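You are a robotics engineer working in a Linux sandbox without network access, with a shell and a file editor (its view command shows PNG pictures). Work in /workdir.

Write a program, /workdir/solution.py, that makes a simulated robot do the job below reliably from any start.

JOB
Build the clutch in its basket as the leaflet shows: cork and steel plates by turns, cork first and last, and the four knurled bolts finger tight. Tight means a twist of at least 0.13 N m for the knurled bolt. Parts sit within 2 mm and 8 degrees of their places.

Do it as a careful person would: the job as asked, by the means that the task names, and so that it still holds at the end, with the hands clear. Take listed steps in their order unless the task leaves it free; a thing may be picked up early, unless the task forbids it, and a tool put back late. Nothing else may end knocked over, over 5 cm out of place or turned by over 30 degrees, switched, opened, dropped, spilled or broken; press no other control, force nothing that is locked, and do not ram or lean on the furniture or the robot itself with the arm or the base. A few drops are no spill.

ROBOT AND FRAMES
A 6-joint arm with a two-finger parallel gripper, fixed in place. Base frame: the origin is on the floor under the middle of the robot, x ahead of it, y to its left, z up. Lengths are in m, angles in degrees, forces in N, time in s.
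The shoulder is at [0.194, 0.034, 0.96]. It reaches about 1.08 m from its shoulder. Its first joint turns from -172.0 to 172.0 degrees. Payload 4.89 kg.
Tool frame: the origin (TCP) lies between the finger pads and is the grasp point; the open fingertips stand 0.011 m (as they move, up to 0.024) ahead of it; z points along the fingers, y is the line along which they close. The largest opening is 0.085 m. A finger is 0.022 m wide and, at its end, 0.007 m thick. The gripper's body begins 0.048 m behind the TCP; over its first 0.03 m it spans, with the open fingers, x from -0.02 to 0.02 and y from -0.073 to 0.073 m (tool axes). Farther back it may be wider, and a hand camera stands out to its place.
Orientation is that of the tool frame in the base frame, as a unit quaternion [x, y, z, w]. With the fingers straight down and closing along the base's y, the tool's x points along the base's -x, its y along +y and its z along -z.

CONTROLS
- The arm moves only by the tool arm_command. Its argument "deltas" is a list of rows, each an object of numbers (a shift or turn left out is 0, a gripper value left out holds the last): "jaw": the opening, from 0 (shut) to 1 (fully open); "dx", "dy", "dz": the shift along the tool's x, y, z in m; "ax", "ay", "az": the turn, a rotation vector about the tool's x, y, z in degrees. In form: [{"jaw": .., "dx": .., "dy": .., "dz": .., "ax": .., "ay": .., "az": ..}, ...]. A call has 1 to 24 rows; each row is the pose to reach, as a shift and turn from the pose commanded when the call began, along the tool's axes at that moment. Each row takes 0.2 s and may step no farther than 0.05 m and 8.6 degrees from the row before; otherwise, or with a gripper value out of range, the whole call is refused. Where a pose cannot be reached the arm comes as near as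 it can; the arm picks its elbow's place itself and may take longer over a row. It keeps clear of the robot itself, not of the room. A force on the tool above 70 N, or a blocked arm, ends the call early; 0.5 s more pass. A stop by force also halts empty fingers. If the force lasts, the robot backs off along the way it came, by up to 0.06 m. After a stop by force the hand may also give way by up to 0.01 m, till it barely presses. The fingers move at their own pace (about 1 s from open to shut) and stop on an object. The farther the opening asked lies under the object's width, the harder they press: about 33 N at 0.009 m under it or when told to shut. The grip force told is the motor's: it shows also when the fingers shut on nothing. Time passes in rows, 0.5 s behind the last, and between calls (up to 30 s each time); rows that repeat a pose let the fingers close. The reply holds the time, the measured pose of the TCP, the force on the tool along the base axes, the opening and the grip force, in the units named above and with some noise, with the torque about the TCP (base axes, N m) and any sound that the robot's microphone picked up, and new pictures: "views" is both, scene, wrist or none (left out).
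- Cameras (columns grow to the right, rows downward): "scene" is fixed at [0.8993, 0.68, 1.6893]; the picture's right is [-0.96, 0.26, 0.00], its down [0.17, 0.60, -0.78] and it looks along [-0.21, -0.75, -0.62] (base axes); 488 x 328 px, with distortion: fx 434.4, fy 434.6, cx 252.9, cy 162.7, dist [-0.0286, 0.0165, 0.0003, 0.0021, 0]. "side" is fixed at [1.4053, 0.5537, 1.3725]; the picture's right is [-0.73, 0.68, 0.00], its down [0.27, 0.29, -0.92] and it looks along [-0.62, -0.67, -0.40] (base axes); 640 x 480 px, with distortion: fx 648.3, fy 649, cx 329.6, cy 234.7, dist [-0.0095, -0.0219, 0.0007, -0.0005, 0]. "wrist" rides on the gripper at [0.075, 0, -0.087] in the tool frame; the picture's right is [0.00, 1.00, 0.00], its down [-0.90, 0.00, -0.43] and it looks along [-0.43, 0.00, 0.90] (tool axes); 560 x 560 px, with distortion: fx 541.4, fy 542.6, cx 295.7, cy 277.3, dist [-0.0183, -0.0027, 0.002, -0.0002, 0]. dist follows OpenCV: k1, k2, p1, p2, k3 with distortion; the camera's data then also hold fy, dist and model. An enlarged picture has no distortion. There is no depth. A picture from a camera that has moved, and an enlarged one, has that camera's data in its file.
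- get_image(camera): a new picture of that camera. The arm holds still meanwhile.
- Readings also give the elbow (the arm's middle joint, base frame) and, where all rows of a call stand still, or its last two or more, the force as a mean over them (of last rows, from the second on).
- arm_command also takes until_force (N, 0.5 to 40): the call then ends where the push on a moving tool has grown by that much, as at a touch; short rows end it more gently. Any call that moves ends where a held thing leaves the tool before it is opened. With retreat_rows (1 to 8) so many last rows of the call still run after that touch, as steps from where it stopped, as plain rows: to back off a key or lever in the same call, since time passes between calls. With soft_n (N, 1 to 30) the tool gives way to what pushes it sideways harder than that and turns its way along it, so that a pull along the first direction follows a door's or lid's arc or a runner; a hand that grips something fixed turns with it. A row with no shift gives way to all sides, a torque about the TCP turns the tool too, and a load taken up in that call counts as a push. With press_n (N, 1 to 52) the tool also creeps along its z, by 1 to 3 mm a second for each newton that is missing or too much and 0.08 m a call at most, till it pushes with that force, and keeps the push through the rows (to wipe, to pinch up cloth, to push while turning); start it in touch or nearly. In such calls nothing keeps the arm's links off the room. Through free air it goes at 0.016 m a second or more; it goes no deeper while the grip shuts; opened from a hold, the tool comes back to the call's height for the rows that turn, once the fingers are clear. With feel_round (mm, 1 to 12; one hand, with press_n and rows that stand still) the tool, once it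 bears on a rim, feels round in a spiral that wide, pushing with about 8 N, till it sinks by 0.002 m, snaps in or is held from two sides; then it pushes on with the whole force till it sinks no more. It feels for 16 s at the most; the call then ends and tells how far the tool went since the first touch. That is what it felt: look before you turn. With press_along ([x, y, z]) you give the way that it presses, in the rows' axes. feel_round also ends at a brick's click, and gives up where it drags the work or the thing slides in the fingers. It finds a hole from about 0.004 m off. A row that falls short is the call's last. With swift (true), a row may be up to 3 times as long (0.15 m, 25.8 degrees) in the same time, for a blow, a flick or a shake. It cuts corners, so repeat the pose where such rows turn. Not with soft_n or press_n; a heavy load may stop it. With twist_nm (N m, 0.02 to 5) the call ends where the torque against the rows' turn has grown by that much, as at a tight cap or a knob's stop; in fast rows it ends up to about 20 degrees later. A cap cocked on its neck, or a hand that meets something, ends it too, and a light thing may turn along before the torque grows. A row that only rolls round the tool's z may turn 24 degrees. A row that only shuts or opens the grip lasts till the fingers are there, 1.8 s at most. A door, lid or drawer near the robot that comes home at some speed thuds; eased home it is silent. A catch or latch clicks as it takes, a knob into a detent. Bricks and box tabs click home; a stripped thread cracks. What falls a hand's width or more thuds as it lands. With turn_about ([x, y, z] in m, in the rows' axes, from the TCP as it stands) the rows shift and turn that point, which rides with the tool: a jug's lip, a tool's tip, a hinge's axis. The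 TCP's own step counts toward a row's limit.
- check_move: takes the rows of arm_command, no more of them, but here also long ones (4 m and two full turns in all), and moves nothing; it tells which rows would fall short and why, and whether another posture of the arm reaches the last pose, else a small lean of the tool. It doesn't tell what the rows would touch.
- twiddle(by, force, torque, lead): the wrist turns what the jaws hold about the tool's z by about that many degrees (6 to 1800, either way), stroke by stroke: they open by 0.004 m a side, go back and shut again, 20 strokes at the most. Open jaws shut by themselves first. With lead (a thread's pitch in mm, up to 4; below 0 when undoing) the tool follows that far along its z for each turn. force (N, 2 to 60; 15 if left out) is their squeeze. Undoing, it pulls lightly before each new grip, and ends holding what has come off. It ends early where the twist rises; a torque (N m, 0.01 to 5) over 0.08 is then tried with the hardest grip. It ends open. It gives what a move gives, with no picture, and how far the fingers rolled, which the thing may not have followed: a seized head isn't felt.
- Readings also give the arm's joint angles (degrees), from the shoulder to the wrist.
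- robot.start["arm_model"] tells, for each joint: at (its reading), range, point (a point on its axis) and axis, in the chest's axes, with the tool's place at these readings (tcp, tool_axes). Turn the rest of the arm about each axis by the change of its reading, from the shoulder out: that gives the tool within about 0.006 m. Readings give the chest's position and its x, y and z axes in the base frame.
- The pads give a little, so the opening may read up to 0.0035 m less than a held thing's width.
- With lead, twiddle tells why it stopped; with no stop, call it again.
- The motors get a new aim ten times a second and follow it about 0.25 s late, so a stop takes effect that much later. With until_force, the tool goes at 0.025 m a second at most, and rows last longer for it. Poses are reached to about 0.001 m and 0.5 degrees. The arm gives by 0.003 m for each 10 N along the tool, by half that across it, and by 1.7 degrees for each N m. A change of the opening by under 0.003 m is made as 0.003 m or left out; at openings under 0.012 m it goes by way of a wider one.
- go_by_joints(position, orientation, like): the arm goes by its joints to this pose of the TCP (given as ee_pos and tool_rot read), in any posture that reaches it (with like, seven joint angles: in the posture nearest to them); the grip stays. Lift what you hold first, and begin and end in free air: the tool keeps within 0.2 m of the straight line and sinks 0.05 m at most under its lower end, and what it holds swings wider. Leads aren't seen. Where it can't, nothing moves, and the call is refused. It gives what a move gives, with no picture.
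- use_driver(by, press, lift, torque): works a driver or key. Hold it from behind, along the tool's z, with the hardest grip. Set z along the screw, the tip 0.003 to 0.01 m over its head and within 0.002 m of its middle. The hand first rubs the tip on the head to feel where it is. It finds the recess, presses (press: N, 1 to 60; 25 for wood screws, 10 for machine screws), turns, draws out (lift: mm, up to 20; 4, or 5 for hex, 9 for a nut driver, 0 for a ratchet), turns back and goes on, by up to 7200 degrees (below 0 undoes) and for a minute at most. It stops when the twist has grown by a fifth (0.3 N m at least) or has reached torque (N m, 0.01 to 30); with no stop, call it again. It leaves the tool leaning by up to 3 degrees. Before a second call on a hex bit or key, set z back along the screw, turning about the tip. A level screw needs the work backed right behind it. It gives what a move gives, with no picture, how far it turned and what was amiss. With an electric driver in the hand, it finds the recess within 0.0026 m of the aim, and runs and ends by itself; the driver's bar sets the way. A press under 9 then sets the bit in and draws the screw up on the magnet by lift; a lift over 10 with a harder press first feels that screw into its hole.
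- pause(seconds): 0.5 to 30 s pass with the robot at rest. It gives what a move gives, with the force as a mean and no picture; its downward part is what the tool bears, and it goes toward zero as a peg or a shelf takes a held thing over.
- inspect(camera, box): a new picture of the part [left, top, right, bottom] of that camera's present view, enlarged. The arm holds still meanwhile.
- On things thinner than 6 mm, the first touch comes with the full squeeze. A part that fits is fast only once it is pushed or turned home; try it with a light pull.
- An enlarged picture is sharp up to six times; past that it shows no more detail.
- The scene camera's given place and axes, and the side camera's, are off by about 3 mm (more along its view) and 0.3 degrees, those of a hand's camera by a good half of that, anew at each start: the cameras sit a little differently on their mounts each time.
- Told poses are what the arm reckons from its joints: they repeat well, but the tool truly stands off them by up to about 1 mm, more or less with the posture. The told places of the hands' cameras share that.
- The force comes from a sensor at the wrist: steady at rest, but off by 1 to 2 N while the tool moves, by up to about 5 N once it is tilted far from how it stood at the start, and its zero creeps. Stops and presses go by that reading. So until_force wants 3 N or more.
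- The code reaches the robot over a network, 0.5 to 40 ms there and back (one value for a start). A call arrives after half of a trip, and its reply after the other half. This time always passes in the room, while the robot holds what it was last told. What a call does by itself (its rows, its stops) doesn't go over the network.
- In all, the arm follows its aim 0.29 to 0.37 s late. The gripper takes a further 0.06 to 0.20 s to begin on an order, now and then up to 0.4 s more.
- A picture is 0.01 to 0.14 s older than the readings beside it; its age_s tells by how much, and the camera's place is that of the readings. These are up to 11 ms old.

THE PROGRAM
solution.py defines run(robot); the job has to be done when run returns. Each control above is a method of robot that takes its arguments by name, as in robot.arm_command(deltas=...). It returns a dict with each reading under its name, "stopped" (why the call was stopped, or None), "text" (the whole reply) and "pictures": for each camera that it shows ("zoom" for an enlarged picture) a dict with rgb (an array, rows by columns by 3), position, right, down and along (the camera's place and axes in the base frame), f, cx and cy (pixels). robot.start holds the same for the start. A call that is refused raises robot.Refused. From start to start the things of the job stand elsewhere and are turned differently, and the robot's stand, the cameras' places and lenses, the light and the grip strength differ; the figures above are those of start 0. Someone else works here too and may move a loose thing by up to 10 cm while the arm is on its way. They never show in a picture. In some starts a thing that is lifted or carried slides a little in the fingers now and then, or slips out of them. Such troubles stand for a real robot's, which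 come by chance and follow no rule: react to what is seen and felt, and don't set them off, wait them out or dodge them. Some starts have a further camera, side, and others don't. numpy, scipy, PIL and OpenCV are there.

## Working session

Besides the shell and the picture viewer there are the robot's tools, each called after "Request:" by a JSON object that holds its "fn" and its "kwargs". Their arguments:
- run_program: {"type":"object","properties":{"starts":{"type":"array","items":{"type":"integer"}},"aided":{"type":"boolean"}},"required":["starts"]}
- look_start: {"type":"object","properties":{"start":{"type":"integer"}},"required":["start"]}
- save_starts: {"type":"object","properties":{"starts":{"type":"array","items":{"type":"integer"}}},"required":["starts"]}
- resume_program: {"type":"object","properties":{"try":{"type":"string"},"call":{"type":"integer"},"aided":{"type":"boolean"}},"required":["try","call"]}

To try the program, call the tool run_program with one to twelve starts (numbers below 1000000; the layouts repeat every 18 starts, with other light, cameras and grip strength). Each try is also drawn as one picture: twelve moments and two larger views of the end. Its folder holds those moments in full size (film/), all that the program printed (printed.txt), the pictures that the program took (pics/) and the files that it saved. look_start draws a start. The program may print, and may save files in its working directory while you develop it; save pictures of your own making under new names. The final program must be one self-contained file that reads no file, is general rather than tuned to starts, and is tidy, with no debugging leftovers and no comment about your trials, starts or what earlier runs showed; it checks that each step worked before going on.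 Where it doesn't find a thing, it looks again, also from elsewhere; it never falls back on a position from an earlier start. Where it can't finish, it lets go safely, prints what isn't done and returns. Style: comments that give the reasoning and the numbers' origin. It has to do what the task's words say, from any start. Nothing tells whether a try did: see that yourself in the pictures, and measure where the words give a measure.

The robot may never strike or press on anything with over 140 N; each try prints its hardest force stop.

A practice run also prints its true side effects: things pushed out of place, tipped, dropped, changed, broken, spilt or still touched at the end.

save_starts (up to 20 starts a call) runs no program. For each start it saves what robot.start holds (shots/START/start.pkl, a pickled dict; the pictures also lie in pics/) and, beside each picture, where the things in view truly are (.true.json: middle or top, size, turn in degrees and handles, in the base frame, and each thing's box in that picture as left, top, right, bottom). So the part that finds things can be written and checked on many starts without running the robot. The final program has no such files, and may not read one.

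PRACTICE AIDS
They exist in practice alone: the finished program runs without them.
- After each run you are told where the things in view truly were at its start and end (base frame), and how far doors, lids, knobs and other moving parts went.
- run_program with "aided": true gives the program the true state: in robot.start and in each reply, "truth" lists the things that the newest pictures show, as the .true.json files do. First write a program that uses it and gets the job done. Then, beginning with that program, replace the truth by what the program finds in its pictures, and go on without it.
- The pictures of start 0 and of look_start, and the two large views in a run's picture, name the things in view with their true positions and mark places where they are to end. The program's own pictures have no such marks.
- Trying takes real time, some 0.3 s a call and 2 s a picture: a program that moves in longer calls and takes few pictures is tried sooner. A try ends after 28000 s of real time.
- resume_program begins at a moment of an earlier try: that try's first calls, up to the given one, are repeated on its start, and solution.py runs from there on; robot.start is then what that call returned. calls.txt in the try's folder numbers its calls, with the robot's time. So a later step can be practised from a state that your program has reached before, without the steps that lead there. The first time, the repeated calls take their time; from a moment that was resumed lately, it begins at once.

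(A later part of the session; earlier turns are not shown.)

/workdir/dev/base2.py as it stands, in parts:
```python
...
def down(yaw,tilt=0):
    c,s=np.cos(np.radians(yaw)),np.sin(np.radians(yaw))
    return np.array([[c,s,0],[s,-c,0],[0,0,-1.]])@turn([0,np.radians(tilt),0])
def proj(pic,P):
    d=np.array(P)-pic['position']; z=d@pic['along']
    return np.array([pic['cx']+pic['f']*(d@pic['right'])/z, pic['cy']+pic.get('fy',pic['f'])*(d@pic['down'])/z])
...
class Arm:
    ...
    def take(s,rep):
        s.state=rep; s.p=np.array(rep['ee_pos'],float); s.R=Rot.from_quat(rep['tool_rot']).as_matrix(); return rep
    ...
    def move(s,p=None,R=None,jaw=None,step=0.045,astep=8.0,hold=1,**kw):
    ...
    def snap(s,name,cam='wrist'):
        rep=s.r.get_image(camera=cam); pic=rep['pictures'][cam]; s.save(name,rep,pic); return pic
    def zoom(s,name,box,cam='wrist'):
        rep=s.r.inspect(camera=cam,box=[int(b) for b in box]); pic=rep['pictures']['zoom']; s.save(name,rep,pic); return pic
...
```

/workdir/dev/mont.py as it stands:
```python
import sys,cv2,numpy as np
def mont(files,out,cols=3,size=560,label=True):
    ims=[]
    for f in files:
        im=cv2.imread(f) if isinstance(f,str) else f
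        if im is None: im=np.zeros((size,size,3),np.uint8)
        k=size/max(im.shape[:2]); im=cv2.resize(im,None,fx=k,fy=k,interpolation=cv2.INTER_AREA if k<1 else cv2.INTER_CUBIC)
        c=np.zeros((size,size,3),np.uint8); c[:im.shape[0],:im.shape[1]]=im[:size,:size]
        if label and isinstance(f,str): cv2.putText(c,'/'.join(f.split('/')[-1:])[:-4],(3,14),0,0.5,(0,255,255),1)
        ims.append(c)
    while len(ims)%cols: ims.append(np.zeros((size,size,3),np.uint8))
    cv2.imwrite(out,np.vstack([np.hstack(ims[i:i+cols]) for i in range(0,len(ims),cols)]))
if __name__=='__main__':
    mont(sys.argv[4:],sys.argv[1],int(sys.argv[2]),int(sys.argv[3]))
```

Request:
{"fn": "run_program", "kwargs": {"starts": [13]}}

```text
start 13: the program crashed; ended at 74 s after 60 calls; force stops 0; side effects: none; picture: runs/006_start13/film.png
truly, at the start (base frame, m): thrust washer middle [0.659, -0.415, 0.759], turned -130.0 degrees; clutch hub middle [0.363, -0.348, 0.764], turned 75.0 degrees; pressure plate middle [0.297, -0.682, 0.759], turned -49.0 degrees; cork plate middle [0.589, -0.136, 0.759], turned -135.0 degrees; steel plate middle [0.232, -0.454, 0.759], turned -134.0 degrees; cork plate middle [0.483, -0.242, 0.759], turned -135.0 degrees; steel plate middle [0.128, -0.561, 0.759], turned -134.0 degrees; cork plate middle [0.691, -0.238, 0.759], turned -135.0 degrees; steel plate middle [0.336, -0.554, 0.759], turned -134.0 degrees; cork plate middle [0.585, -0.344, 0.759], turned -135.0 degrees; thrust button middle [0.343, -0.562, 0.758], turned 63.0 degrees; clutch spring middle [0.45, -0.158, 0.752], turned -178.0 degrees; clutch spring middle [0.736, -0.066, 0.76], turned -150.0 degrees; clutch spring middle [0.643, 0.045, 0.752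], turned -41.0 degrees; clutch spring middle [0.698, -0.028, 0.748], turned 34.0 degrees; knurled bolt middle [0.008, -0.721, 0.749], turned -7.0 degrees
truly, at the end (base frame, m): thrust washer middle [0.659, -0.415, 0.759], turned -130.0 degrees; clutch hub middle [0.363, -0.348, 0.764], turned 75.0 degrees; pressure plate middle [0.297, -0.682, 0.759], turned -49.0 degrees; cork plate middle [0.589, -0.136, 0.759], turned -135.0 degrees; steel plate middle [0.232, -0.454, 0.759], turned -134.0 degrees; cork plate middle [0.483, -0.242, 0.759], turned -135.0 degrees; steel plate middle [0.128, -0.561, 0.759], turned -134.0 degrees; cork plate middle [0.691, -0.238, 0.759], turned -135.0 degrees; steel plate middle [0.336, -0.554, 0.759], turned -134.0 degrees; cork plate middle [0.585, -0.344, 0.759], turned -135.0 degrees; thrust button middle [0.343, -0.562, 0.758], turned 63.0 degrees; clutch spring middle [0.45, -0.158, 0.752], turned -178.0 degrees; clutch spring middle [0.736, -0.066, 0.76], turned -150.0 degrees; clutch spring middle [0.643, 0.045, 0.752], turned -41.0 degrees; clutch spring middle [0.698, -0.028, 0.748], turned 34.0 degrees; knurled bolt middle [0.008, -0.721, 0.749], turned -7.0 degrees
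-0.36] [-54.0, 39.3, 0.0, 74.2, 95.3, 97.8, 157.6] [-54.   39.3  74.2  95.4  97.8 157.6]
135 25.5 [ 0.03 -1.03  0.11  0.06  0.48  0.2 ] [-0.07  0.37 -0.29  0.08 -0.05  0.16] [-56.8, 40.4, 0.0, 73.5, 88.9, 95.1, -10.8] [-56.8  40.5  73.4  88.8  95.  -10.8]
135 0 [ 0.47  0.13  0.33  0.11 -0.04 -0.39] [-0.73  0.23  0.23  0.11 -0.04  0.08] [-59.8, 23.0, 0.0, 104.8, 127.8, 89.9, -14.9] [-59.8  23.  104.8 127.7  89.9 -14.9]
135 -20 [ 0.21 -0.01 -0.4  -0.14 -0.13  0.1 ] [ 0.31 -0.11 -0.5  -0.1  -0.03  0.09] [-63.9, 14.0, 0.0, 127.1, 160.3, 83.6, -17.9] [-63.9  14.  127.1 160.2  83.6 -17.9]
225 25.5 [-0.47  0.13  0.31 -0.1  -0.06 -0.26] [ 0.13 -0.07  0.31 -0.09 -0.12  0.27] [-46.5, 28.0, 0.0, 102.3, 131.3, 115.5, -92.0] [-46.6  28.  102.4 131.4 115.5 -92. ]
225 0 [ 0.27 -0.23  0.03  0.06  0.15 -0.08] [ 0.37 -0.13 -0.27  0.02  0.26 -0.08] [-60.4, 24.5, 0.0, 102.5, 126.9, 90.2, -105.3] [ -60.4   24.5  102.5  126.9   90.2 -105.3]
225 -20 [ 0.01  0.81 -0.5  -0.04 -0.35  0.  ] [-0.59 -0.89  0.2   0.01  0.18 -0.08] [-72.0, 26.2, 0.0, 98.6, 115.4, 72.4, -118.4] [ -72.    26.3   98.5  115.4   72.4 -118.3]
280 25.5 [-0.43 -0.01  0.91  0.25 -0.03  0.07] [ 0.47 -0.01 -0.29 -0.11  0.1   0.05] [-53.6, 20.9, 0.0, 122.4, 166.6, 101.2, -155.9] [ -53.6   20.9  122.4  166.5  101.2 -156. ]
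280 0 [-0.31 -0.28 -0.67 -0.16 -0.01 -0.18] [-0.31  0.52 -0.07  0.25 -0.06  0.23] [-59.9, 25.3, 0.0, 101.2, 126.4, 89.9, -160.0] [ -59.9   25.4  101.1  126.3   89.8 -160.1]
280 -20 [-0.23  0.12  0.3   0.03  0.   -0.19] [-0.03  0.22  0.5  -0.12 -0.01 -0.19] [-63.4, 37.6, 0.0, 76.9, 95.4, 84.4, -164.2] [ -63.4   37.5   77.    95.5   84.4 -164.1]
[226.0374 365.9991]
Traceback (most recent call last):
  File "solution.py", line 98, in run
    a.zoom('grip%d'%i,[max(0,u[0]-170),max(0,u[1]-170),u[0]+170,u[1]+170],'side')
    ~~~~~~^^^^^^^^^^^^^^^^^^^^^^^^^^^^^^^^^^^^^^^^^^^^^^^^^^^^^^^^^^^^^^^^^^^^^^^
  File "solution.py", line 73, in zoom
    rep=s.r.inspect(camera=cam,box=[int(b) for b in box]); pic=rep['pictures']['zoom']; s.save(name,rep,pic); return pic
Refused: 535 is not a number from 0 to 480
```

```bash
cd /workdir; ls runs; cat runs/006_start13/printed.txt | head -20; ls runs/006_start13
```

```text
002_start13
003_start13
004_start13
005_start13
006_start13
135 25.5 [-0.67 -0.33  0.11 -0.07  0.07 -0.22] [ 0.43 -0.43  0.11 -0.21 -0.02 -0.06] [-56.8, 40.5, 0.0, 73.4, 88.9, 95.1, -10.6] [-56.8  40.4  73.4  89.   95.1 -10.5]
135 0 [ 0.07  0.43 -0.27  0.17 -0.19  0.08] [-0.03  0.33 -0.37  0.32 -0.13  0.08] [-59.8, 23.1, 0.0, 104.7, 127.7, 89.8, -14.9] [-59.8  23.1 104.6 127.6  89.7 -14.9]
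135 -20 [-0.19 -0.61  0.8  -0.11  0.23  0.06] [ 0.21  0.49 -0.3  -0.11  0.23  0.06] [-63.7, 13.9, 0.0, 127.0, 159.9, 84.0, -17.8] [-63.7  13.9 127.  160.   83.9 -17.8]
45 25.5 [-0.53 -0.53  0.11  0.09 -0.34 -0.06] [ 0.37 -0.03  0.11  0.14  0.19 -0.12] [-71.5, 27.3, 0.0, 99.3, 114.4, 67.4, 61.1] [-71.5  27.3  99.3 114.4  67.4  61.3]
45 0 [-0.57 -0.17 -0.07 -0.53 -0.22  0.03] [-0.27  0.63  0.13  0.02  0.26  0.13] [-58.3, 24.3, 0.0, 102.8, 127.0, 90.1, 76.6] [-58.3  24.3 102.8 126.9  90.2  76.6]
45 -20 [ 0.89 -0.11  0.4   0.41 -0.03 -0.19] [-0.01  0.09 -0.6  -0.07  0.06  0.16] [-46.1, 26.6, 0.0, 101.3, 128.5, 110.1, 88.6] [-46.1  26.6 101.2 128.3 110.1  88.7]
-30 25.5 [-0.3  -0.38  0.11 -0.16  0.18 -0.12] [-0.4  -0.18 -0.09 -0.09 -0.45 -0.06] [-67.8, 18.1, 0.0, 126.1, 165.1, 74.5, 145.2] [-67.8  18.1 126.1 165.1  74.4 145.2]
-30 0 [ 0.29  0.79 -0.47  0.17  0.19  0.34] [ 0.29 -0.51  0.83  0.2   0.3  -0.16] [-58.9, 25.6, 0.0, 100.6, 126.0, 90.2, 151.3] [-58.9  25.7 100.5 125.8  90.2 151.3]
-30 -20 [-0.    0.39  0.1  -0.15 -0.29  0.23] [-0.    0.39  0.   -0.13 -0.28 -0.36] [-54.0, 39.3, 0.0, 74.2, 95.3, 97.8, 157.6] [-54.   39.3  74.2  95.4  97.8 157.6]
135 25.5 [ 0.03 -1.03  0.11  0.06  0.48  0.2 ] [-0.07  0.37 -0.29  0.08 -0.05  0.16] [-56.8, 40.4, 0.0, 73.5, 88.9, 95.1, -10.8] [-56.8  40.5  73.4  88.8  95.  -10.8]
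135 0 [ 0.47  0.13  0.33  0.11 -0.04 -0.39] [-0.73  0.23  0.23  0.11 -0.04  0.08] [-59.8, 23.0, 0.0, 104.8, 127.8, 89.9, -14.9] [-59.8  23.  104.8 127.7  89.9 -14.9]
135 -20 [ 0.21 -0.01 -0.4  -0.14 -0.13  0.1 ] [ 0.31 -0.11 -0.5  -0.1  -0.03  0.09] [-63.9, 14.0, 0.0, 127.1, 160.3, 83.6, -17.9] [-63.9  14.  127.1 160.2  83.6 -17.9]
225 25.5 [-0.47  0.13  0.31 -0.1  -0.06 -0.26] [ 0.13 -0.07  0.31 -0.09 -0.12  0.27] [-46.5, 28.0, 0.0, 102.3, 131.3, 115.5, -92.0] [-46.6  28.  102.4 131.4 115.5 -92. ]
225 0 [ 0.27 -0.23  0.03  0.06  0.15 -0.08] [ 0.37 -0.13 -0.27  0.02  0.26 -0.08] [-60.4, 24.5, 0.0, 102.5, 126.9, 90.2, -105.3] [ -60.4   24.5  102.5  126.9   90.2 -105.3]
225 -20 [ 0.01  0.81 -0.5  -0.04 -0.35  0.  ] [-0.59 -0.89  0.2   0.01  0.18 -0.08] [-72.0, 26.2, 0.0, 98.6, 115.4, 72.4, -118.4] [ -72.    26.3   98.5  115.4   72.4 -118.3]
280 25.5 [-0.43 -0.01  0.91  0.25 -0.03  0.07] [ 0.47 -0.01 -0.29 -0.11  0.1   0.05] [-53.6, 20.9, 0.0, 122.4, 166.6, 101.2, -155.9] [ -53.6   20.9  122.4  166.5  101.2 -156. ]
280 0 [-0.31 -0.28 -0.67 -0.16 -0.01 -0.18] [-0.31  0.52 -0.07  0.25 -0.06  0.23] [-59.9, 25.3, 0.0, 101.2, 126.4, 89.9, -160.0] [ -59.9   25.4  101.1  126.3   89.8 -160.1]
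280 -20 [-0.23  0.12  0.3   0.03  0.   -0.19] [-0.03  0.22  0.5  -0.12 -0.01 -0.19] [-63.4, 37.6, 0.0, 76.9, 95.4, 84.4, -164.2] [ -63.4   37.5   77.    95.5   84.4 -164.1]
[226.0374 365.9991]
Traceback (most recent call last):
cal00.pkl
cal00.png
cal01.pkl
cal01.png
cal02.pkl
cal02.png
cal10.pkl
cal10.png
cal11.pkl
cal11.png
cal12.pkl
cal12.png
cal20.pkl
cal20.png
cal21.pkl
cal21.png
cal22.pkl
cal22.png
cal30.pkl
cal30.png
cal31.pkl
cal31.png
cal32.pkl
cal32.png
cal40.pkl
cal40.png
cal41.pkl
cal41.png
cal42.pkl
cal42.png
cal50.pkl
cal50.png
cal51.pkl
cal51.png
cal52.pkl
cal52.png
calls.txt
film
film.png
gs0.pkl
gs0.png
pics
printed.txt
solution.py
```

```bash
cd /workdir; cat dev/kin.py dev/base2.py > solution.py; cat >> solution.py <<'EOF'

def run(robot):
    a=Arm(robot)
    side=robot.start['pictures']['side']
    P=np.array([0.62,0.14,0.85])
    a.move(P+[0,0,0.1],down(180))
    for i in range(6):
        r=robot.pause(seconds=0.5); pic=robot.get_image(camera='wrist'); 
        if i==0: print(pic.keys(), pic['text'])
        pic=pic['pictures']['wrist']
        print('pause',r['ee_pos'],r['tool_rot'],r['joint angles'],r['contact_force'],pic['position'],pic['along'],pic['right'])
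    for i in range(5):
        r=robot.arm_command(deltas=[{}]*2,views='wrist'); pic=r['pictures']['wrist']
        print('hold',r['ee_pos'],r['tool_rot'],r['contact_force'],pic['position'],pic['along'],pic['right'])
    for i in range(8):
        r=robot.arm_command(deltas=[{'dx':0.0002}]*2,views='wrist'); pic=r['pictures']['wrist']
        print('step',r['ee_pos'],r['tool_rot'],r['contact_force'],pic['position'],pic['along'],pic['right'])
    for i in range(4):
        sg=(-1)**i
        r=robot.arm_command(deltas=[{'dx':0.04*sg},{'dx':0.08*sg}],views='wrist'); pic=r['pictures']['wrist']
        print('big',r['ee_pos'],r['tool_rot'],r['contact_force'],pic['position'],pic['along'],pic['right'])
        pic=robot.get_image(camera='wrist')['pictures']['wrist'];print('   ',pic['position'],pic['along'],pic['right'])
        r=robot.arm_command(deltas=[{}]*3,views='wrist'); pic=r['pictures']['wrist']
        print('   ',r['ee_pos'],r['tool_rot'],r['contact_force'],pic['position'],pic['along'],pic['right'])
    a.take(r)
    az=np.degrees(np.arctan2(side['along'][1],side['along'][0]))
    P=np.array([0.58,0.06,0.88])
    for i,(yaw,jaw) in enumerate([(az+180,1),(az+180,0.3),(az+270,0.3)]):
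        a.move(P+[0,0,0.05],down(yaw),jaw=jaw,hold=3); a.move(P,down(yaw),hold=3)
        u=np.clip(proj(side,P+[0,0,0.08]),170,[470,310]); print(u)
        a.zoom('grip%d'%i,[u[0]-170,u[1]-170,u[0]+170,u[1]+170],'side')
        a.snap('gw%d'%i)
    a.move([0.68,0.12,0.85],down(180))
    for jaw in [1,0.7,0.45,0.25,0.12,0]:
        P=np.array([0.68,0.12,0.775])
        a.move(P,down(180),jaw=jaw,hold=3); a.move(P,down(180),hold=3)
        r=a.move(P-[0,0,0.03],step=0.0015,until_force=3)
        print(jaw,r['text'])
        r=robot.pause(seconds=0.5); print(r['ee_pos'],r['contact_force'],robot.get_image(camera='wrist')['pictures']['wrist']['position'])
        a.take(r); a.move(P)
EOF
```

```text
(no output)
```

Request:
{"fn": "run_program", "kwargs": {"starts": [13]}}

```text
start 13: the program ran to its end; ended at 99 s after 87 calls; force stops 0; side effects: none; picture: runs/007_start13/film.png
truly, at the start (base frame, m): thrust washer middle [0.659, -0.415, 0.759], turned -130.0 degrees; clutch hub middle [0.363, -0.348, 0.764], turned 75.0 degrees; pressure plate middle [0.297, -0.682, 0.759], turned -49.0 degrees; cork plate middle [0.589, -0.136, 0.759], turned -135.0 degrees; steel plate middle [0.232, -0.454, 0.759], turned -134.0 degrees; cork plate middle [0.483, -0.242, 0.759], turned -135.0 degrees; steel plate middle [0.128, -0.561, 0.759], turned -134.0 degrees; cork plate middle [0.691, -0.238, 0.759], turned -135.0 degrees; steel plate middle [0.336, -0.554, 0.759], turned -134.0 degrees; cork plate middle [0.585, -0.344, 0.759], turned -135.0 degrees; thrust button middle [0.343, -0.562, 0.758], turned 63.0 degrees; clutch spring middle [0.45, -0.158, 0.752], turned -178.0 degrees; clutch spring middle [0.736, -0.066, 0.76], turned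 -150.0 degrees; clutch spring middle [0.643, 0.045, 0.752], turned -41.0 degrees; clutch spring middle [0.698, -0.028, 0.748], turned 34.0 degrees; knurled bolt middle [0.008, -0.721, 0.749], turned -7.0 degrees
truly, at the end (base frame, m): thrust washer middle [0.659, -0.415, 0.759], turned -130.0 degrees; clutch hub middle [0.363, -0.348, 0.764], turned 75.0 degrees; pressure plate middle [0.297, -0.682, 0.759], turned -49.0 degrees; cork plate middle [0.589, -0.136, 0.759], turned -135.0 degrees; steel plate middle [0.232, -0.454, 0.759], turned -134.0 degrees; cork plate middle [0.483, -0.242, 0.759], turned -135.0 degrees; steel plate middle [0.128, -0.561, 0.759], turned -134.0 degrees; cork plate middle [0.691, -0.238, 0.759], turned -135.0 degrees; steel plate middle [0.336, -0.554, 0.759], turned -134.0 degrees; cork plate middle [0.585, -0.344, 0.759], turned -135.0 degrees; thrust button middle [0.343, -0.562, 0.758], turned 63.0 degrees; clutch spring middle [0.45, -0.158, 0.752], turned -178.0 degrees; clutch spring middle [0.736, -0.066, 0.76], turned -150.0 degrees; clutch spring middle [0.643, 0.045, 0.752], turned -41.0 degrees; clutch spring middle [0.698, -0.028, 0.748], turned 34.0 degrees; knurled bolt middle [0.008, -0.721, 0.749], turned -7.0 degrees

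[0.6804, 0.1201, 0.7627] [-0.6, -0.8, 1.0] [0.6052 0.1197 0.8491]
STOP stopped in row 10: the force on the tool changed by as much as was asked; the commanded pose now lies on the row's line, as far along as the tool got
0.25 clock: 81.7
ee_pos: [0.68, 0.1198, 0.7638]
tool_rot: [0.0, 1.0, -0.003, -0.002]
contact_force: [-0.7, -0.3, 0.7]
wrist_torque: [0.02, -0.13, 0.02]
gripper_width: 0.0213
grasp_force: 0.1
joint angles: [-1.2, 37.2, 0.0, 101.1, 138.1, 90.3, -1.2]
elbow: [0.3169, 0.0021, 1.299]
joints allow a turn about the tool's z of: [170.0, -170.0]
chest position: [-0.0002, -0.0, 0.9599]
chest axes: [[1.0, 0.0, 0.0], [0.0, 1.0, 0.0], [0.0, 0.0, 1.0]]
stopped in row 10: the force on the tool changed by as much as was asked; the commanded pose now lies on the row's line, as far along as the tool got
[0.68, 0.1198, 0.7638] [-1.0, -0.5, 0.5] [0.6058 0.1202 0.8508]
STOP stopped in row 10: the force on the tool changed by as much as was asked; the commanded pose now lies on the row's line, as far along as the tool got
0.12 clock: 89.4
ee_pos: [0.6797, 0.1196, 0.7641]
tool_rot: [0.0, 1.0, 0.002, -0.001]
contact_force: [-0.4, -0.3, 0.9]
wrist_torque: [0.02, -0.11, 0.02]
gripper_width: 0.0103
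grasp_force: 0.0
joint angles: [-1.4, 37.1, 0.0, 101.2, 138.1, 89.8, -1.4]
elbow: [0.316, 0.0012, 1.299]
joints allow a turn about the tool's z of: [170.0, -170.0]
chest position: [-0.0002, -0.0, 0.9599]
chest axes: [[1.0, 0.0, 0.0], [0.0, 1.0, 0.0], [0.0, 0.0, 1.0]]
stopped in row 10: the force on the tool changed by as much as was asked; the commanded pose now lies on the row's line, as far along as the tool got
[0.6797, 0.1196, 0.7641] [-0.9, -0.4, 0.7] [0.6057 0.1195 0.851 ]
STOP stopped in row 10: the force on the tool changed by as much as was asked; the commanded pose now lies on the row's line, as far along as the tool got
0 clock: 97.2
ee_pos: [0.6801, 0.1206, 0.7637]
tool_rot: [0.0, 1.0, 0.001, 0.002]
contact_force: [-0.4, -0.4, 1.2]
wrist_torque: [0.04, -0.08, 0.0]
gripper_width: 0.0
grasp_force: 18.3
joint angles: [-1.3, 37.1, 0.0, 101.3, 138.6, 89.9, -1.2]
elbow: [0.317, 0.001, 1.2989]
joints allow a turn about the tool's z of: [170.0, -170.0]
chest position: [-0.0002, -0.0, 0.9599]
chest axes: [[1.0, 0.0, 0.0], [0.0, 1.0, 0.0], [0.0, 0.0, 1.0]]
stopped in row 10: the force on the tool changed by as much as was asked; the commanded pose now lies on the row's line, as far along as the tool got
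[0.6802, 0.1206, 0.7637] [-0.6, -0.5, 0.9] [0.6055 0.1207 0.8503]
```

```bash
cd /workdir; R=$(ls -d runs/* | tail -1); grep -v "^chest\|^elbow\|^joint\|^wrist_t\|^clock" $R/printed.txt; python3 dev/mont.py pics/m1.png 3 560 $R/grip?.png $R/gw?.png
```

```text
dict_keys(['stopped', 'text', 'taken', 'pictures']) taken
pause [0.6199, 0.1399, 0.9502] [-0.001, 1.0, -0.001, -0.001] [0.6, 15.3, 0.0, 101.6, 116.8, 90.1, 0.6] [-1.1, -0.8, 0.7] [0.5456 0.14   1.0371] [ 0.4283 -0.001  -0.9036] [-0.0014  1.     -0.0018]
pause [0.6199, 0.1399, 0.9502] [-0.001, 1.0, -0.001, -0.001] [0.6, 15.3, 0.0, 101.6, 116.8, 90.1, 0.6] [-1.0, -0.7, 0.7] [0.5456 0.14   1.0371] [ 0.4282 -0.001  -0.9036] [-0.0015  1.     -0.0018]
pause [0.6199, 0.1399, 0.9502] [-0.001, 1.0, -0.001, -0.001] [0.6, 15.3, 0.0, 101.6, 116.8, 90.1, 0.6] [-1.1, -0.6, 0.8] [0.5456 0.14   1.0371] [ 0.4282 -0.001  -0.9036] [-0.0015  1.     -0.0018]
pause [0.6199, 0.1399, 0.9502] [-0.001, 1.0, -0.001, -0.001] [0.6, 15.3, 0.0, 101.6, 116.8, 90.1, 0.6] [-0.9, -0.5, 0.9] [0.5456 0.14   1.0371] [ 0.4282 -0.001  -0.9036] [-0.0015  1.     -0.0018]
pause [0.6199, 0.1399, 0.9502] [-0.001, 1.0, -0.001, -0.001] [0.6, 15.3, 0.0, 101.6, 116.8, 90.1, 0.6] [-1.1, -0.7, 0.8] [0.5456 0.14   1.0371] [ 0.4282 -0.001  -0.9036] [-0.0015  1.     -0.0018]
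pause [0.6199, 0.1399, 0.9502] [-0.001, 1.0, -0.001, -0.001] [0.6, 15.3, 0.0, 101.6, 116.8, 90.1, 0.6] [-1.1, -0.9, 0.5] [0.5456 0.14   1.037 ] [ 0.4282 -0.001  -0.9036] [-0.0015  1.     -0.0018]
hold [0.6199, 0.1399, 0.9502] [-0.001, 1.0, -0.001, -0.001] [-1.3, -0.9, 0.8] [0.5456 0.14   1.0371] [ 0.4282 -0.001  -0.9036] [-0.0015  1.     -0.0018]
hold [0.6199, 0.1399, 0.9502] [-0.001, 1.0, -0.001, -0.001] [-1.0, -0.7, 0.8] [0.5456 0.14   1.037 ] [ 0.4282 -0.001  -0.9036] [-0.0015  1.     -0.0018]
hold [0.6199, 0.1399, 0.9502] [-0.001, 1.0, -0.001, -0.001] [-1.3, -0.8, 0.8] [0.5456 0.14   1.0371] [ 0.4282 -0.001  -0.9036] [-0.0015  1.     -0.0018]
hold [0.6199, 0.1399, 0.9502] [-0.001, 1.0, -0.001, -0.001] [-0.9, -0.7, 0.9] [0.5456 0.14   1.0371] [ 0.4282 -0.001  -0.9036] [-0.0015  1.     -0.0018]
hold [0.6199, 0.1399, 0.9502] [-0.001, 1.0, -0.001, -0.001] [-1.0, -0.7, 0.8] [0.5456 0.14   1.0371] [ 0.4282 -0.001  -0.9036] [-0.0015  1.     -0.0018]
step [0.6199, 0.1399, 0.9502] [-0.001, 1.0, -0.001, -0.001] [-1.2, -0.8, 0.6] [0.5456 0.14   1.0371] [ 0.4282 -0.001  -0.9036] [-0.0015  1.     -0.0018]
step [0.6199, 0.1399, 0.9502] [-0.001, 1.0, -0.001, -0.001] [-1.1, -0.6, 0.6] [0.5456 0.14   1.0371] [ 0.4282 -0.001  -0.9036] [-0.0015  1.     -0.0018]
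step [0.6199, 0.1399, 0.9502] [-0.001, 1.0, -0.001, -0.001] [-0.9, -0.6, 0.7] [0.5456 0.14   1.0371] [ 0.4282 -0.001  -0.9036] [-0.0015  1.     -0.0018]
step [0.6199, 0.1399, 0.9502] [-0.001, 1.0, -0.001, -0.001] [-1.1, -0.7, 0.7] [0.5456 0.14   1.0371] [ 0.4282 -0.001  -0.9036] [-0.0015  1.     -0.0018]
step [0.6199, 0.1399, 0.9502] [-0.001, 1.0, -0.001, -0.001] [-1.3, -0.7, 0.6] [0.5456 0.14   1.0371] [ 0.4282 -0.001  -0.9036] [-0.0015  1.     -0.0018]
step [0.6186, 0.14, 0.95] [-0.001, 1.0, -0.001, -0.001] [-0.7, -0.3, 0.6] [0.5446 0.1404 1.0371] [ 0.4282 -0.001  -0.9037] [-0.0015  1.     -0.0017]
step [0.6187, 0.14, 0.95] [-0.001, 1.0, -0.001, -0.001] [-0.9, -0.2, 0.6] [0.5447 0.1403 1.0371] [ 0.4282 -0.001  -0.9037] [-0.0014  1.     -0.0017]
step [0.6186, 0.14, 0.95] [-0.001, 1.0, -0.001, -0.001] [-1.1, -0.4, 0.7] [0.5447 0.1403 1.0371] [ 0.4282 -0.001  -0.9037] [-0.0014  1.     -0.0017]
big [0.5386, 0.1395, 0.9496] [-0.001, 1.0, -0.001, 0.0] [-0.4, -0.5, 0.6] [0.464  0.1397 1.0367] [ 0.4308 -0.0006 -0.9024] [-0.0013  1.     -0.0013]
    [0.464  0.1397 1.0368] [ 0.4304 -0.0007 -0.9026] [-0.0013  1.     -0.0014]
    [0.5387, 0.1394, 0.9498] [-0.001, 1.0, -0.001, -0.001] [-0.3, -0.5, 0.4] [0.4644 0.1396 1.037 ] [ 0.4282 -0.0012 -0.9037] [-0.0013  1.     -0.002 ]
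big [0.6187, 0.1396, 0.9504] [-0.001, 1.0, -0.001, -0.003] [-0.3, -0.4, 0.2] [0.5444 0.1396 1.0373] [ 0.4259 -0.0012 -0.9047] [-0.0012  1.     -0.002 ]
    [0.5444 0.1396 1.0373] [ 0.4262 -0.0012 -0.9046] [-0.0012  1.     -0.0019]
    [0.6186, 0.1396, 0.9504] [-0.001, 1.0, -0.001, -0.001] [-0.6, -0.3, 0.1] [0.5443 0.1399 1.0371] [ 0.4286 -0.0011 -0.9035] [-0.0013  1.     -0.0019]
big [0.5384, 0.1397, 0.9498] [-0.001, 1.0, -0.001, 0.0] [-0.7, -0.5, 0.9] [0.4638 0.1398 1.0365] [ 0.4308 -0.0007 -0.9025] [-0.0013  1.     -0.0014]
    [0.4638 0.1397 1.0366] [ 0.4304 -0.0008 -0.9026] [-0.0013  1.     -0.0015]
    [0.5386, 0.1397, 0.9499] [-0.001, 1.0, -0.001, -0.001] [-0.4, -0.4, 1.0] [0.4644 0.1399 1.0368] [ 0.4284 -0.0012 -0.9036] [-0.0016  1.     -0.0021]
big [0.6185, 0.1402, 0.9497] [-0.001, 1.0, -0.001, -0.002] [-0.2, -0.4, 0.2] [0.5447 0.1404 1.0371] [ 0.4259 -0.0016 -0.9047] [-0.0012  1.     -0.0024]
    [0.5447 0.1404 1.0371] [ 0.4262 -0.0016 -0.9046] [-0.0012  1.     -0.0023]
    [0.6184, 0.1401, 0.9496] [-0.001, 1.0, -0.001, -0.001] [-0.6, -0.4, 0.1] [0.5442 0.1401 1.0368] [ 0.4286 -0.0012 -0.9035] [-0.0012  1.     -0.0018]
[260.2786 283.3826]
[260.2786 283.3826]
[260.2786 283.3826]
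STOP stopped in row 19: the force on the tool changed by as much as was asked; the commanded pose now lies on the row's line, as far along as the tool got
1 clock: 57.6
ee_pos: [0.6798, 0.1198, 0.7506]
tool_rot: [0.002, 1.0, 0.0, 0.003]
contact_force: [-0.5, 0.0, 1.2]
gripper_width: 0.0851
grasp_force: 0.0
stopped in row 19: the force on the tool changed by as much as was asked; the commanded pose now lies on the row's line, as far along as the tool got
[0.6798, 0.1197, 0.7506] [-0.6, -0.2, 0.5] [0.6048 0.12   0.8371]
STOP stopped in row 13: the force on the tool changed by as much as was asked; the commanded pose now lies on the row's line, as far along as the tool got
0.7 clock: 66.0
ee_pos: [0.6799, 0.1196, 0.7589]
tool_rot: [0.0, 1.0, -0.003, -0.002]
contact_force: [-0.3, -0.5, 1.2]
gripper_width: 0.0593
grasp_force: 0.3
stopped in row 13: the force on the tool changed by as much as was asked; the commanded pose now lies on the row's line, as far along as the tool got
[0.6799, 0.1196, 0.7589] [-0.4, -0.7, 1.1] [0.6058 0.1203 0.8456]
STOP stopped in row 11: the force on the tool changed by as much as was asked; the commanded pose now lies on the row's line, as far along as the tool got
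0.45 clock: 73.9
ee_pos: [0.6804, 0.1201, 0.7627]
tool_rot: [0.0, 1.0, 0.002, 0.004]
contact_force: [-0.6, -0.8, 1.3]
gripper_width: 0.0384
grasp_force: 0.0
stopped in row 11: the force on the tool changed by as much as was asked; the commanded pose now lies on the row's line, as far along as the tool got
[0.6804, 0.1201, 0.7627] [-0.6, -0.8, 1.0] [0.6052 0.1197 0.8491]
STOP stopped in row 10: the force on the tool changed by as much as was asked; the commanded pose now lies on the row's line, as far along as the tool got
0.25 clock: 81.7
ee_pos: [0.68, 0.1198, 0.7638]
tool_rot: [0.0, 1.0, -0.003, -0.002]
contact_force: [-0.7, -0.3, 0.7]
gripper_width: 0.0213
grasp_force: 0.1
stopped in row 10: the force on the tool changed by as much as was asked; the commanded pose now lies on the row's line, as far along as the tool got
[0.68, 0.1198, 0.7638] [-1.0, -0.5, 0.5] [0.6058 0.1202 0.8508]
STOP stopped in row 10: the force on the tool changed by as much as was asked; the commanded pose now lies on the row's line, as far along as the tool got
0.12 clock: 89.4
ee_pos: [0.6797, 0.1196, 0.7641]
tool_rot: [0.0, 1.0, 0.002, -0.001]
contact_force: [-0.4, -0.3, 0.9]
gripper_width: 0.0103
grasp_force: 0.0
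stopped in row 10: the force on the tool changed by as much as was asked; the commanded pose now lies on the row's line, as far along as the tool got
[0.6797, 0.1196, 0.7641] [-0.9, -0.4, 0.7] [0.6057 0.1195 0.851 ]
STOP stopped in row 10: the force on the tool changed by as much as was asked; the commanded pose now lies on the row's line, as far along as the tool got
0 clock: 97.2
ee_pos: [0.6801, 0.1206, 0.7637]
tool_rot: [0.0, 1.0, 0.001, 0.002]
contact_force: [-0.4, -0.4, 1.2]
gripper_width: 0.0
grasp_force: 18.3
stopped in row 10: the force on the tool changed by as much as was asked; the commanded pose now lies on the row's line, as far along as the tool got
[0.6802, 0.1206, 0.7637] [-0.6, -0.5, 0.9] [0.6055 0.1207 0.8503]
```

View /workdir/pics/m1.png

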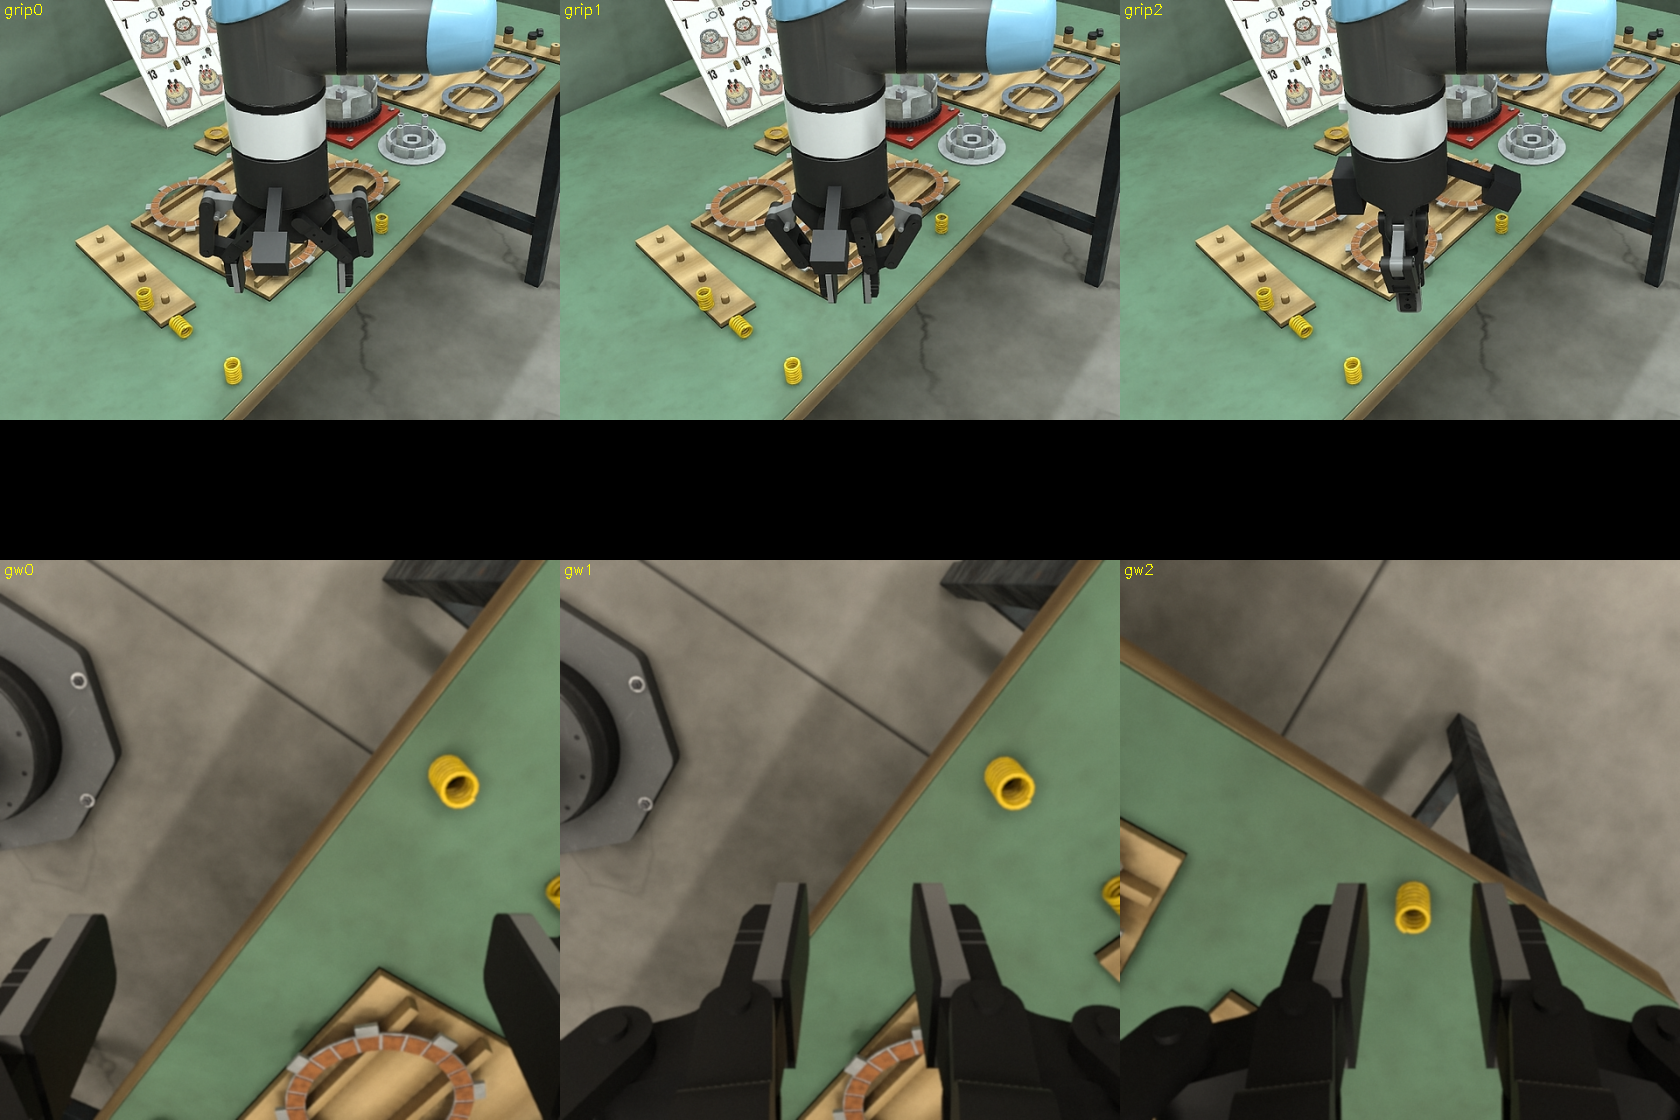

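```bash
cd /workdir; python3 - <<'EOF'
import cv2,glob,json,numpy as np
fs=sorted(glob.glob('runs/007_start13/pics/*wrist.png'))[1:33]
ref=None
for f in fs:
    g=cv2.imread(f).astype(np.float32); j=json.load(open(f[:-3]+'json'))
    y=np.clip((g[...,2]-g[...,0])-70,0,None)*(g[...,1]>g[...,0]+70)*(g[...,0]<60)
    G=cv2.GaussianBlur(cv2.cvtColor(g,cv2.COLOR_BGR2GRAY),(0,0),1)[20:330]
    if ref is None: ref=G
    M=np.eye(2,3,dtype=np.float32)
    yy=(y>20).astype(np.uint8); n,l,st,c=cv2.connectedComponentsWithStats(yy); k=1+np.argmax(st[1:,4]); m=cv2.dilate((l==k).astype(np.uint8),np.ones((7,7)))
    w=np.clip(g[...,2]-g[...,0]-20,0,None)*m; Y,X=np.indices(w.shape)
    print(f[-13:],j['position'],j['along'],round((w*X).sum()/w.sum(),2),round((w*Y).sum()/w.sum(),2))
EOF
```

```text
003_wrist.png [0.5456, 0.14, 1.0371] [0.4283, -0.001, -0.9036] 19.87 299.55
005_wrist.png [0.5456, 0.14, 1.0371] [0.4282, -0.001, -0.9036] 19.87 299.58
008_wrist.png [0.5456, 0.14, 1.0371] [0.4282, -0.001, -0.9036] 19.83 299.61
010_wrist.png [0.5456, 0.14, 1.0371] [0.4282, -0.001, -0.9036] 19.83 299.6
012_wrist.png [0.5456, 0.14, 1.0371] [0.4282, -0.001, -0.9036] 19.84 299.58
014_wrist.png [0.5456, 0.14, 1.037] [0.4282, -0.001, -0.9036] 19.84 299.63
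015_wrist.png [0.5456, 0.14, 1.0371] [0.4282, -0.001, -0.9036] 19.87 299.57
016_wrist.png [0.5456, 0.14, 1.037] [0.4282, -0.001, -0.9036] 19.85 299.61
018_wrist.png [0.5456, 0.14, 1.0371] [0.4282, -0.001, -0.9036] 19.88 299.57
019_wrist.png [0.5456, 0.14, 1.0371] [0.4282, -0.001, -0.9036] 19.83 299.61
020_wrist.png [0.5456, 0.14, 1.0371] [0.4282, -0.001, -0.9036] 19.86 299.58
021_wrist.png [0.5456, 0.14, 1.0371] [0.4282, -0.001, -0.9036] 19.83 299.61
022_wrist.png [0.5456, 0.14, 1.0371] [0.4282, -0.001, -0.9036] 19.86 299.57
024_wrist.png [0.5456, 0.14, 1.0371] [0.4282, -0.001, -0.9036] 19.84 299.59
025_wrist.png [0.5456, 0.14, 1.0371] [0.4282, -0.001, -0.9036] 19.85 299.58
026_wrist.png [0.5456, 0.14, 1.0371] [0.4282, -0.001, -0.9036] 19.86 299.58
027_wrist.png [0.5446, 0.1404, 1.0371] [0.4282, -0.001, -0.9037] 20.01 301.15
028_wrist.png [0.5447, 0.1403, 1.0371] [0.4282, -0.001, -0.9037] 20.0 301.14
030_wrist.png [0.5447, 0.1403, 1.0371] [0.4282, -0.001, -0.9037] 20.0 301.16
031_wrist.png [0.464, 0.1397, 1.0367] [0.4308, -0.0006, -0.9024] 144.15 339.36
032_wrist.png [0.464, 0.1397, 1.0368] [0.4304, -0.0007, -0.9026] 144.18 339.68
033_wrist.png [0.4644, 0.1396, 1.037] [0.4282, -0.0012, -0.9037] 144.32 340.31
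034_wrist.png [0.5444, 0.1396, 1.0373] [0.4259, -0.0012, -0.9047] 20.85 302.54
035_wrist.png [0.5444, 0.1396, 1.0373] [0.4262, -0.0012, -0.9046] 20.68 302.04
036_wrist.png [0.5443, 0.1399, 1.0371] [0.4286, -0.0011, -0.9035] 20.57 301.45
038_wrist.png [0.4638, 0.1398, 1.0365] [0.4308, -0.0007, -0.9025] 144.01 339.67
039_wrist.png [0.4638, 0.1397, 1.0366] [0.4304, -0.0008, -0.9026] 144.04 339.93
040_wrist.png [0.4644, 0.1399, 1.0368] [0.4284, -0.0012, -0.9036] 144.29 340.59
041_wrist.png [0.5447, 0.1404, 1.0371] [0.4259, -0.0016, -0.9047] 20.21 302.71
042_wrist.png [0.5447, 0.1404, 1.0371] [0.4262, -0.0016, -0.9046] 20.18 302.44
043_wrist.png [0.5442, 0.1401, 1.0368] [0.4286, -0.0012, -0.9035] 20.09 301.71
048_wrist.png [0.5942, 0.134, 0.9665] [-0.0841, -0.4268, -0.9004] 452.95 221.31
```

```bash
cd /workdir; cat > dev/geo.py <<'EOF'
import numpy as np, cv2, pickle
from scipy.spatial.transform import Rotation as Rot
from scipy.optimize import least_squares
from scipy.ndimage import map_coordinates
np.set_printoptions(precision=4,suppress=True,linewidth=200)
def turn(v): return Rot.from_rotvec(v).as_matrix()
class V:
    def __init__(s,f):
        d=pickle.load(open(f,'rb')); p=d['pic']; s.d=d; s.rgb=p['rgb']; s.f=p['f']; s.c=np.array([p['cx'],p['cy']])
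        s.A0=Rot.from_matrix(np.array([p['right'],p['down'],p['along']]).T).as_matrix(); s.p0=np.array(p['position'])
        if 'dist' in p:
            K=np.array([[p['f'],0,p['cx']],[0,p['fy'],p['cy']],[0,0,1]]); K2=K.copy(); K2[1,1]=p['f']
            s.rgb=cv2.undistort(s.rgb,K,np.array(p['dist']),None,K2)
        s.img=cv2.GaussianBlur(s.rgb.astype(np.float32),(0,0),0.8); s.mount(np.zeros(6))
    def mount(s,m): s.p=s.p0+s.A0@m[:3]; s.A=s.A0@turn(m[3:]); return s
    def proj(s,P):
        c=(P-s.p)@s.A; return s.c+s.f*c[...,:2]/c[...,2:]
    def ray(s,u): r=s.A@np.r_[(np.array(u)-s.c)/s.f,1]; return r/np.linalg.norm(r)
    def plane(s,u,z): r=s.ray(u); return s.p+r*(z-s.p[2])/r[2]
    def rect(s,o,ex,ey,half,n=800):
        t=(np.arange(n)-(n-1)/2)*2*half/n
        P=o+t[None,:,None]*ex-t[:,None,None]*ey; u=s.proj(P).astype(np.float32)
        return cv2.remap(s.rgb,u[...,0],u[...,1],cv2.INTER_CUBIC)
def search(v,P,T,rng):
    u=v.proj(P); t=v.proj(P+1e-4*T)-u; t/=np.linalg.norm(t,axis=1)[:,None]; n=np.c_[t[:,1],-t[:,0]]
    k=np.arange(-rng-1,rng+1.01,0.5); q=(u[:,None]+k[None,:,None]*n[:,None]).astype(np.float32)
    prof=cv2.remap(v.img,q[...,0],q[...,1],cv2.INTER_LINEAR,borderMode=cv2.BORDER_REPLICATE)
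    g=np.linalg.norm(prof[:,2:]-prof[:,:-2],axis=2); kk=k[1:-1]
    i=np.argmax((g*np.exp(-0.5*(kk/rng)**2))[:,1:-1],1)+1; r=np.arange(len(P))
    a,b,c=g[r,i-1],g[r,i],g[r,i+1]; off=kk[i]+0.5*np.clip(0.5*(a-c)/np.minimum(a-2*b+c,-1e-6),-1,1)
    ok=(b>5)&(u>3).all(1)&(u<np.array(v.rgb.shape[1::-1])-4).all(1)&(b>=a)&(b>=c)
    return u+off[:,None]*n,n,ok
def circle(r,z,c=(0,0),n=90,a0=0,a1=360):
    a=np.radians(a0+(np.arange(n)+.5)/n*(a1-a0)); return np.c_[c[0]+r*np.cos(a),c[1]+r*np.sin(a),np.full(n,z)],np.c_[-np.sin(a),np.cos(a),0*a]
def line(a,b,n=10):
    a,b=np.array(a,float),np.array(b,float); t=(np.arange(n)+.5)/n; return a+t[:,None]*(b-a),np.tile((b-a)/np.linalg.norm(b-a),(n,1))
def rep(e,n,a0=0):
    Rs=[turn([0,0,np.radians(a0+360*i/n)]) for i in range(n)]; return np.vstack([e[0]@R.T for R in Rs]),np.vstack([e[1]@R.T for R in Rs])
def cat(*es): return np.vstack([e[0] for e in es]),np.vstack([e[1] for e in es])
def fit(views,model,x0,free,rngs=(8,5,3,2,2),mount=None,out=None,show=None):
    """x0: dict; model(x)->(P,T) in mm, object frame; pose x,y,z (m), yaw,rx,ry (deg); m0..m5 mount"""
    x=dict(rx=0,ry=0,**{'m%d'%i:(0 if mount is None else mount[i]) for i in range(6)}); x.update(x0)
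    def world(x):
        P,T=model(x); R=turn(np.radians([x['rx'],x['ry'],0]))@turn([0,0,np.radians(x['yaw'])])
        m=np.array([x['m%d'%i] for i in range(6)])*[1e-3,1e-3,1e-3,np.pi/180,np.pi/180,np.pi/180]
        for v in views: v.mount(m)
        return (P@R.T+[x['x'],x['y'],x['z']])*1e-3,T@R.T
    for rng in rngs:
        P,T=world(x); M=[search(v,P,T,rng) for v in views]
        def res(p):
            y=dict(x); y.update(zip(free,p)); P,T=world(y)
            return np.concatenate([((v.proj(P)-q)*n).sum(1)[ok] for v,(q,n,ok) in zip(views,M)])
        r=least_squares(res,[x[k] for k in free],loss='cauchy',f_scale=max(0.4,rng/5),diff_step=None,x_scale='jac'); x.update(zip(free,r.x))
    print({k:round(float(x[k]),2) for k in free},'med',np.median(abs(r.fun)).round(2))
    P,T=world(x)
    if out:
        ims=[]
        for v in (views if show is None else [views[i] for i in show]):
            im=cv2.resize(v.rgb[:,:,::-1],None,fx=1.5,fy=1.5,interpolation=cv2.INTER_CUBIC)
            for u in v.proj(P): cv2.circle(im,tuple(int(a) for a in ((u+.5)*1.5-.5)*16),12,(0,0,255),-1,cv2.LINE_AA,4)
            ims.append(im)
        from mont import mont; mont(ims,out,min(len(ims),2),840)
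    return x
EOF
cat > dev/g1.py <<'EOF'
from geo import *
import glob
vs=[V(f) for f in sorted(glob.glob('../runs/006_start13/cal??.pkl'))]
v=V('../runs/005_start13/basket0z.pkl')
c=np.array([v.plane(u,0.746) for u in [(58,56),(436,55),(436,431),(60,433)]]); print(c,c.mean(0),np.linalg.norm(c[0]-c[1]))
def m(x): L=x['L']/2; return rep(cat(line([L,-L,0],[L,-L+35,0],20),line([L,L-35,0],[L,L,0],20)),4)
x=dict(x=c.mean(0)[0]*1e3,y=c.mean(0)[1]*1e3,z=746,yaw=45,L=140)
x=fit(vs,m,x,['x','y','z','yaw','L','m0','m1','m2','m3','m4','m5'],rngs=(10,6,4,2,2),out='../pics/m1.png',show=[0,2,7,14])
pickle.dump(x,open('x13.pkl','wb'))
EOF
cd dev; python3 g1.py
```

```text
[[ 0.3578 -0.454   0.746 ]
 [ 0.4566 -0.3554  0.746 ]
 [ 0.5544 -0.4537  0.746 ]
 [ 0.4565 -0.5522  0.746 ]] [ 0.4563 -0.4538  0.746 ] 0.13958472619487275
{'x': 456.86, 'y': -455.08, 'z': 747.38, 'yaw': 45.17, 'L': 137.71, 'm0': -1.06, 'm1': 1.61, 'm2': 1.27, 'm3': 0.12, 'm4': 0.11, 'm5': -0.04} med 0.19
```

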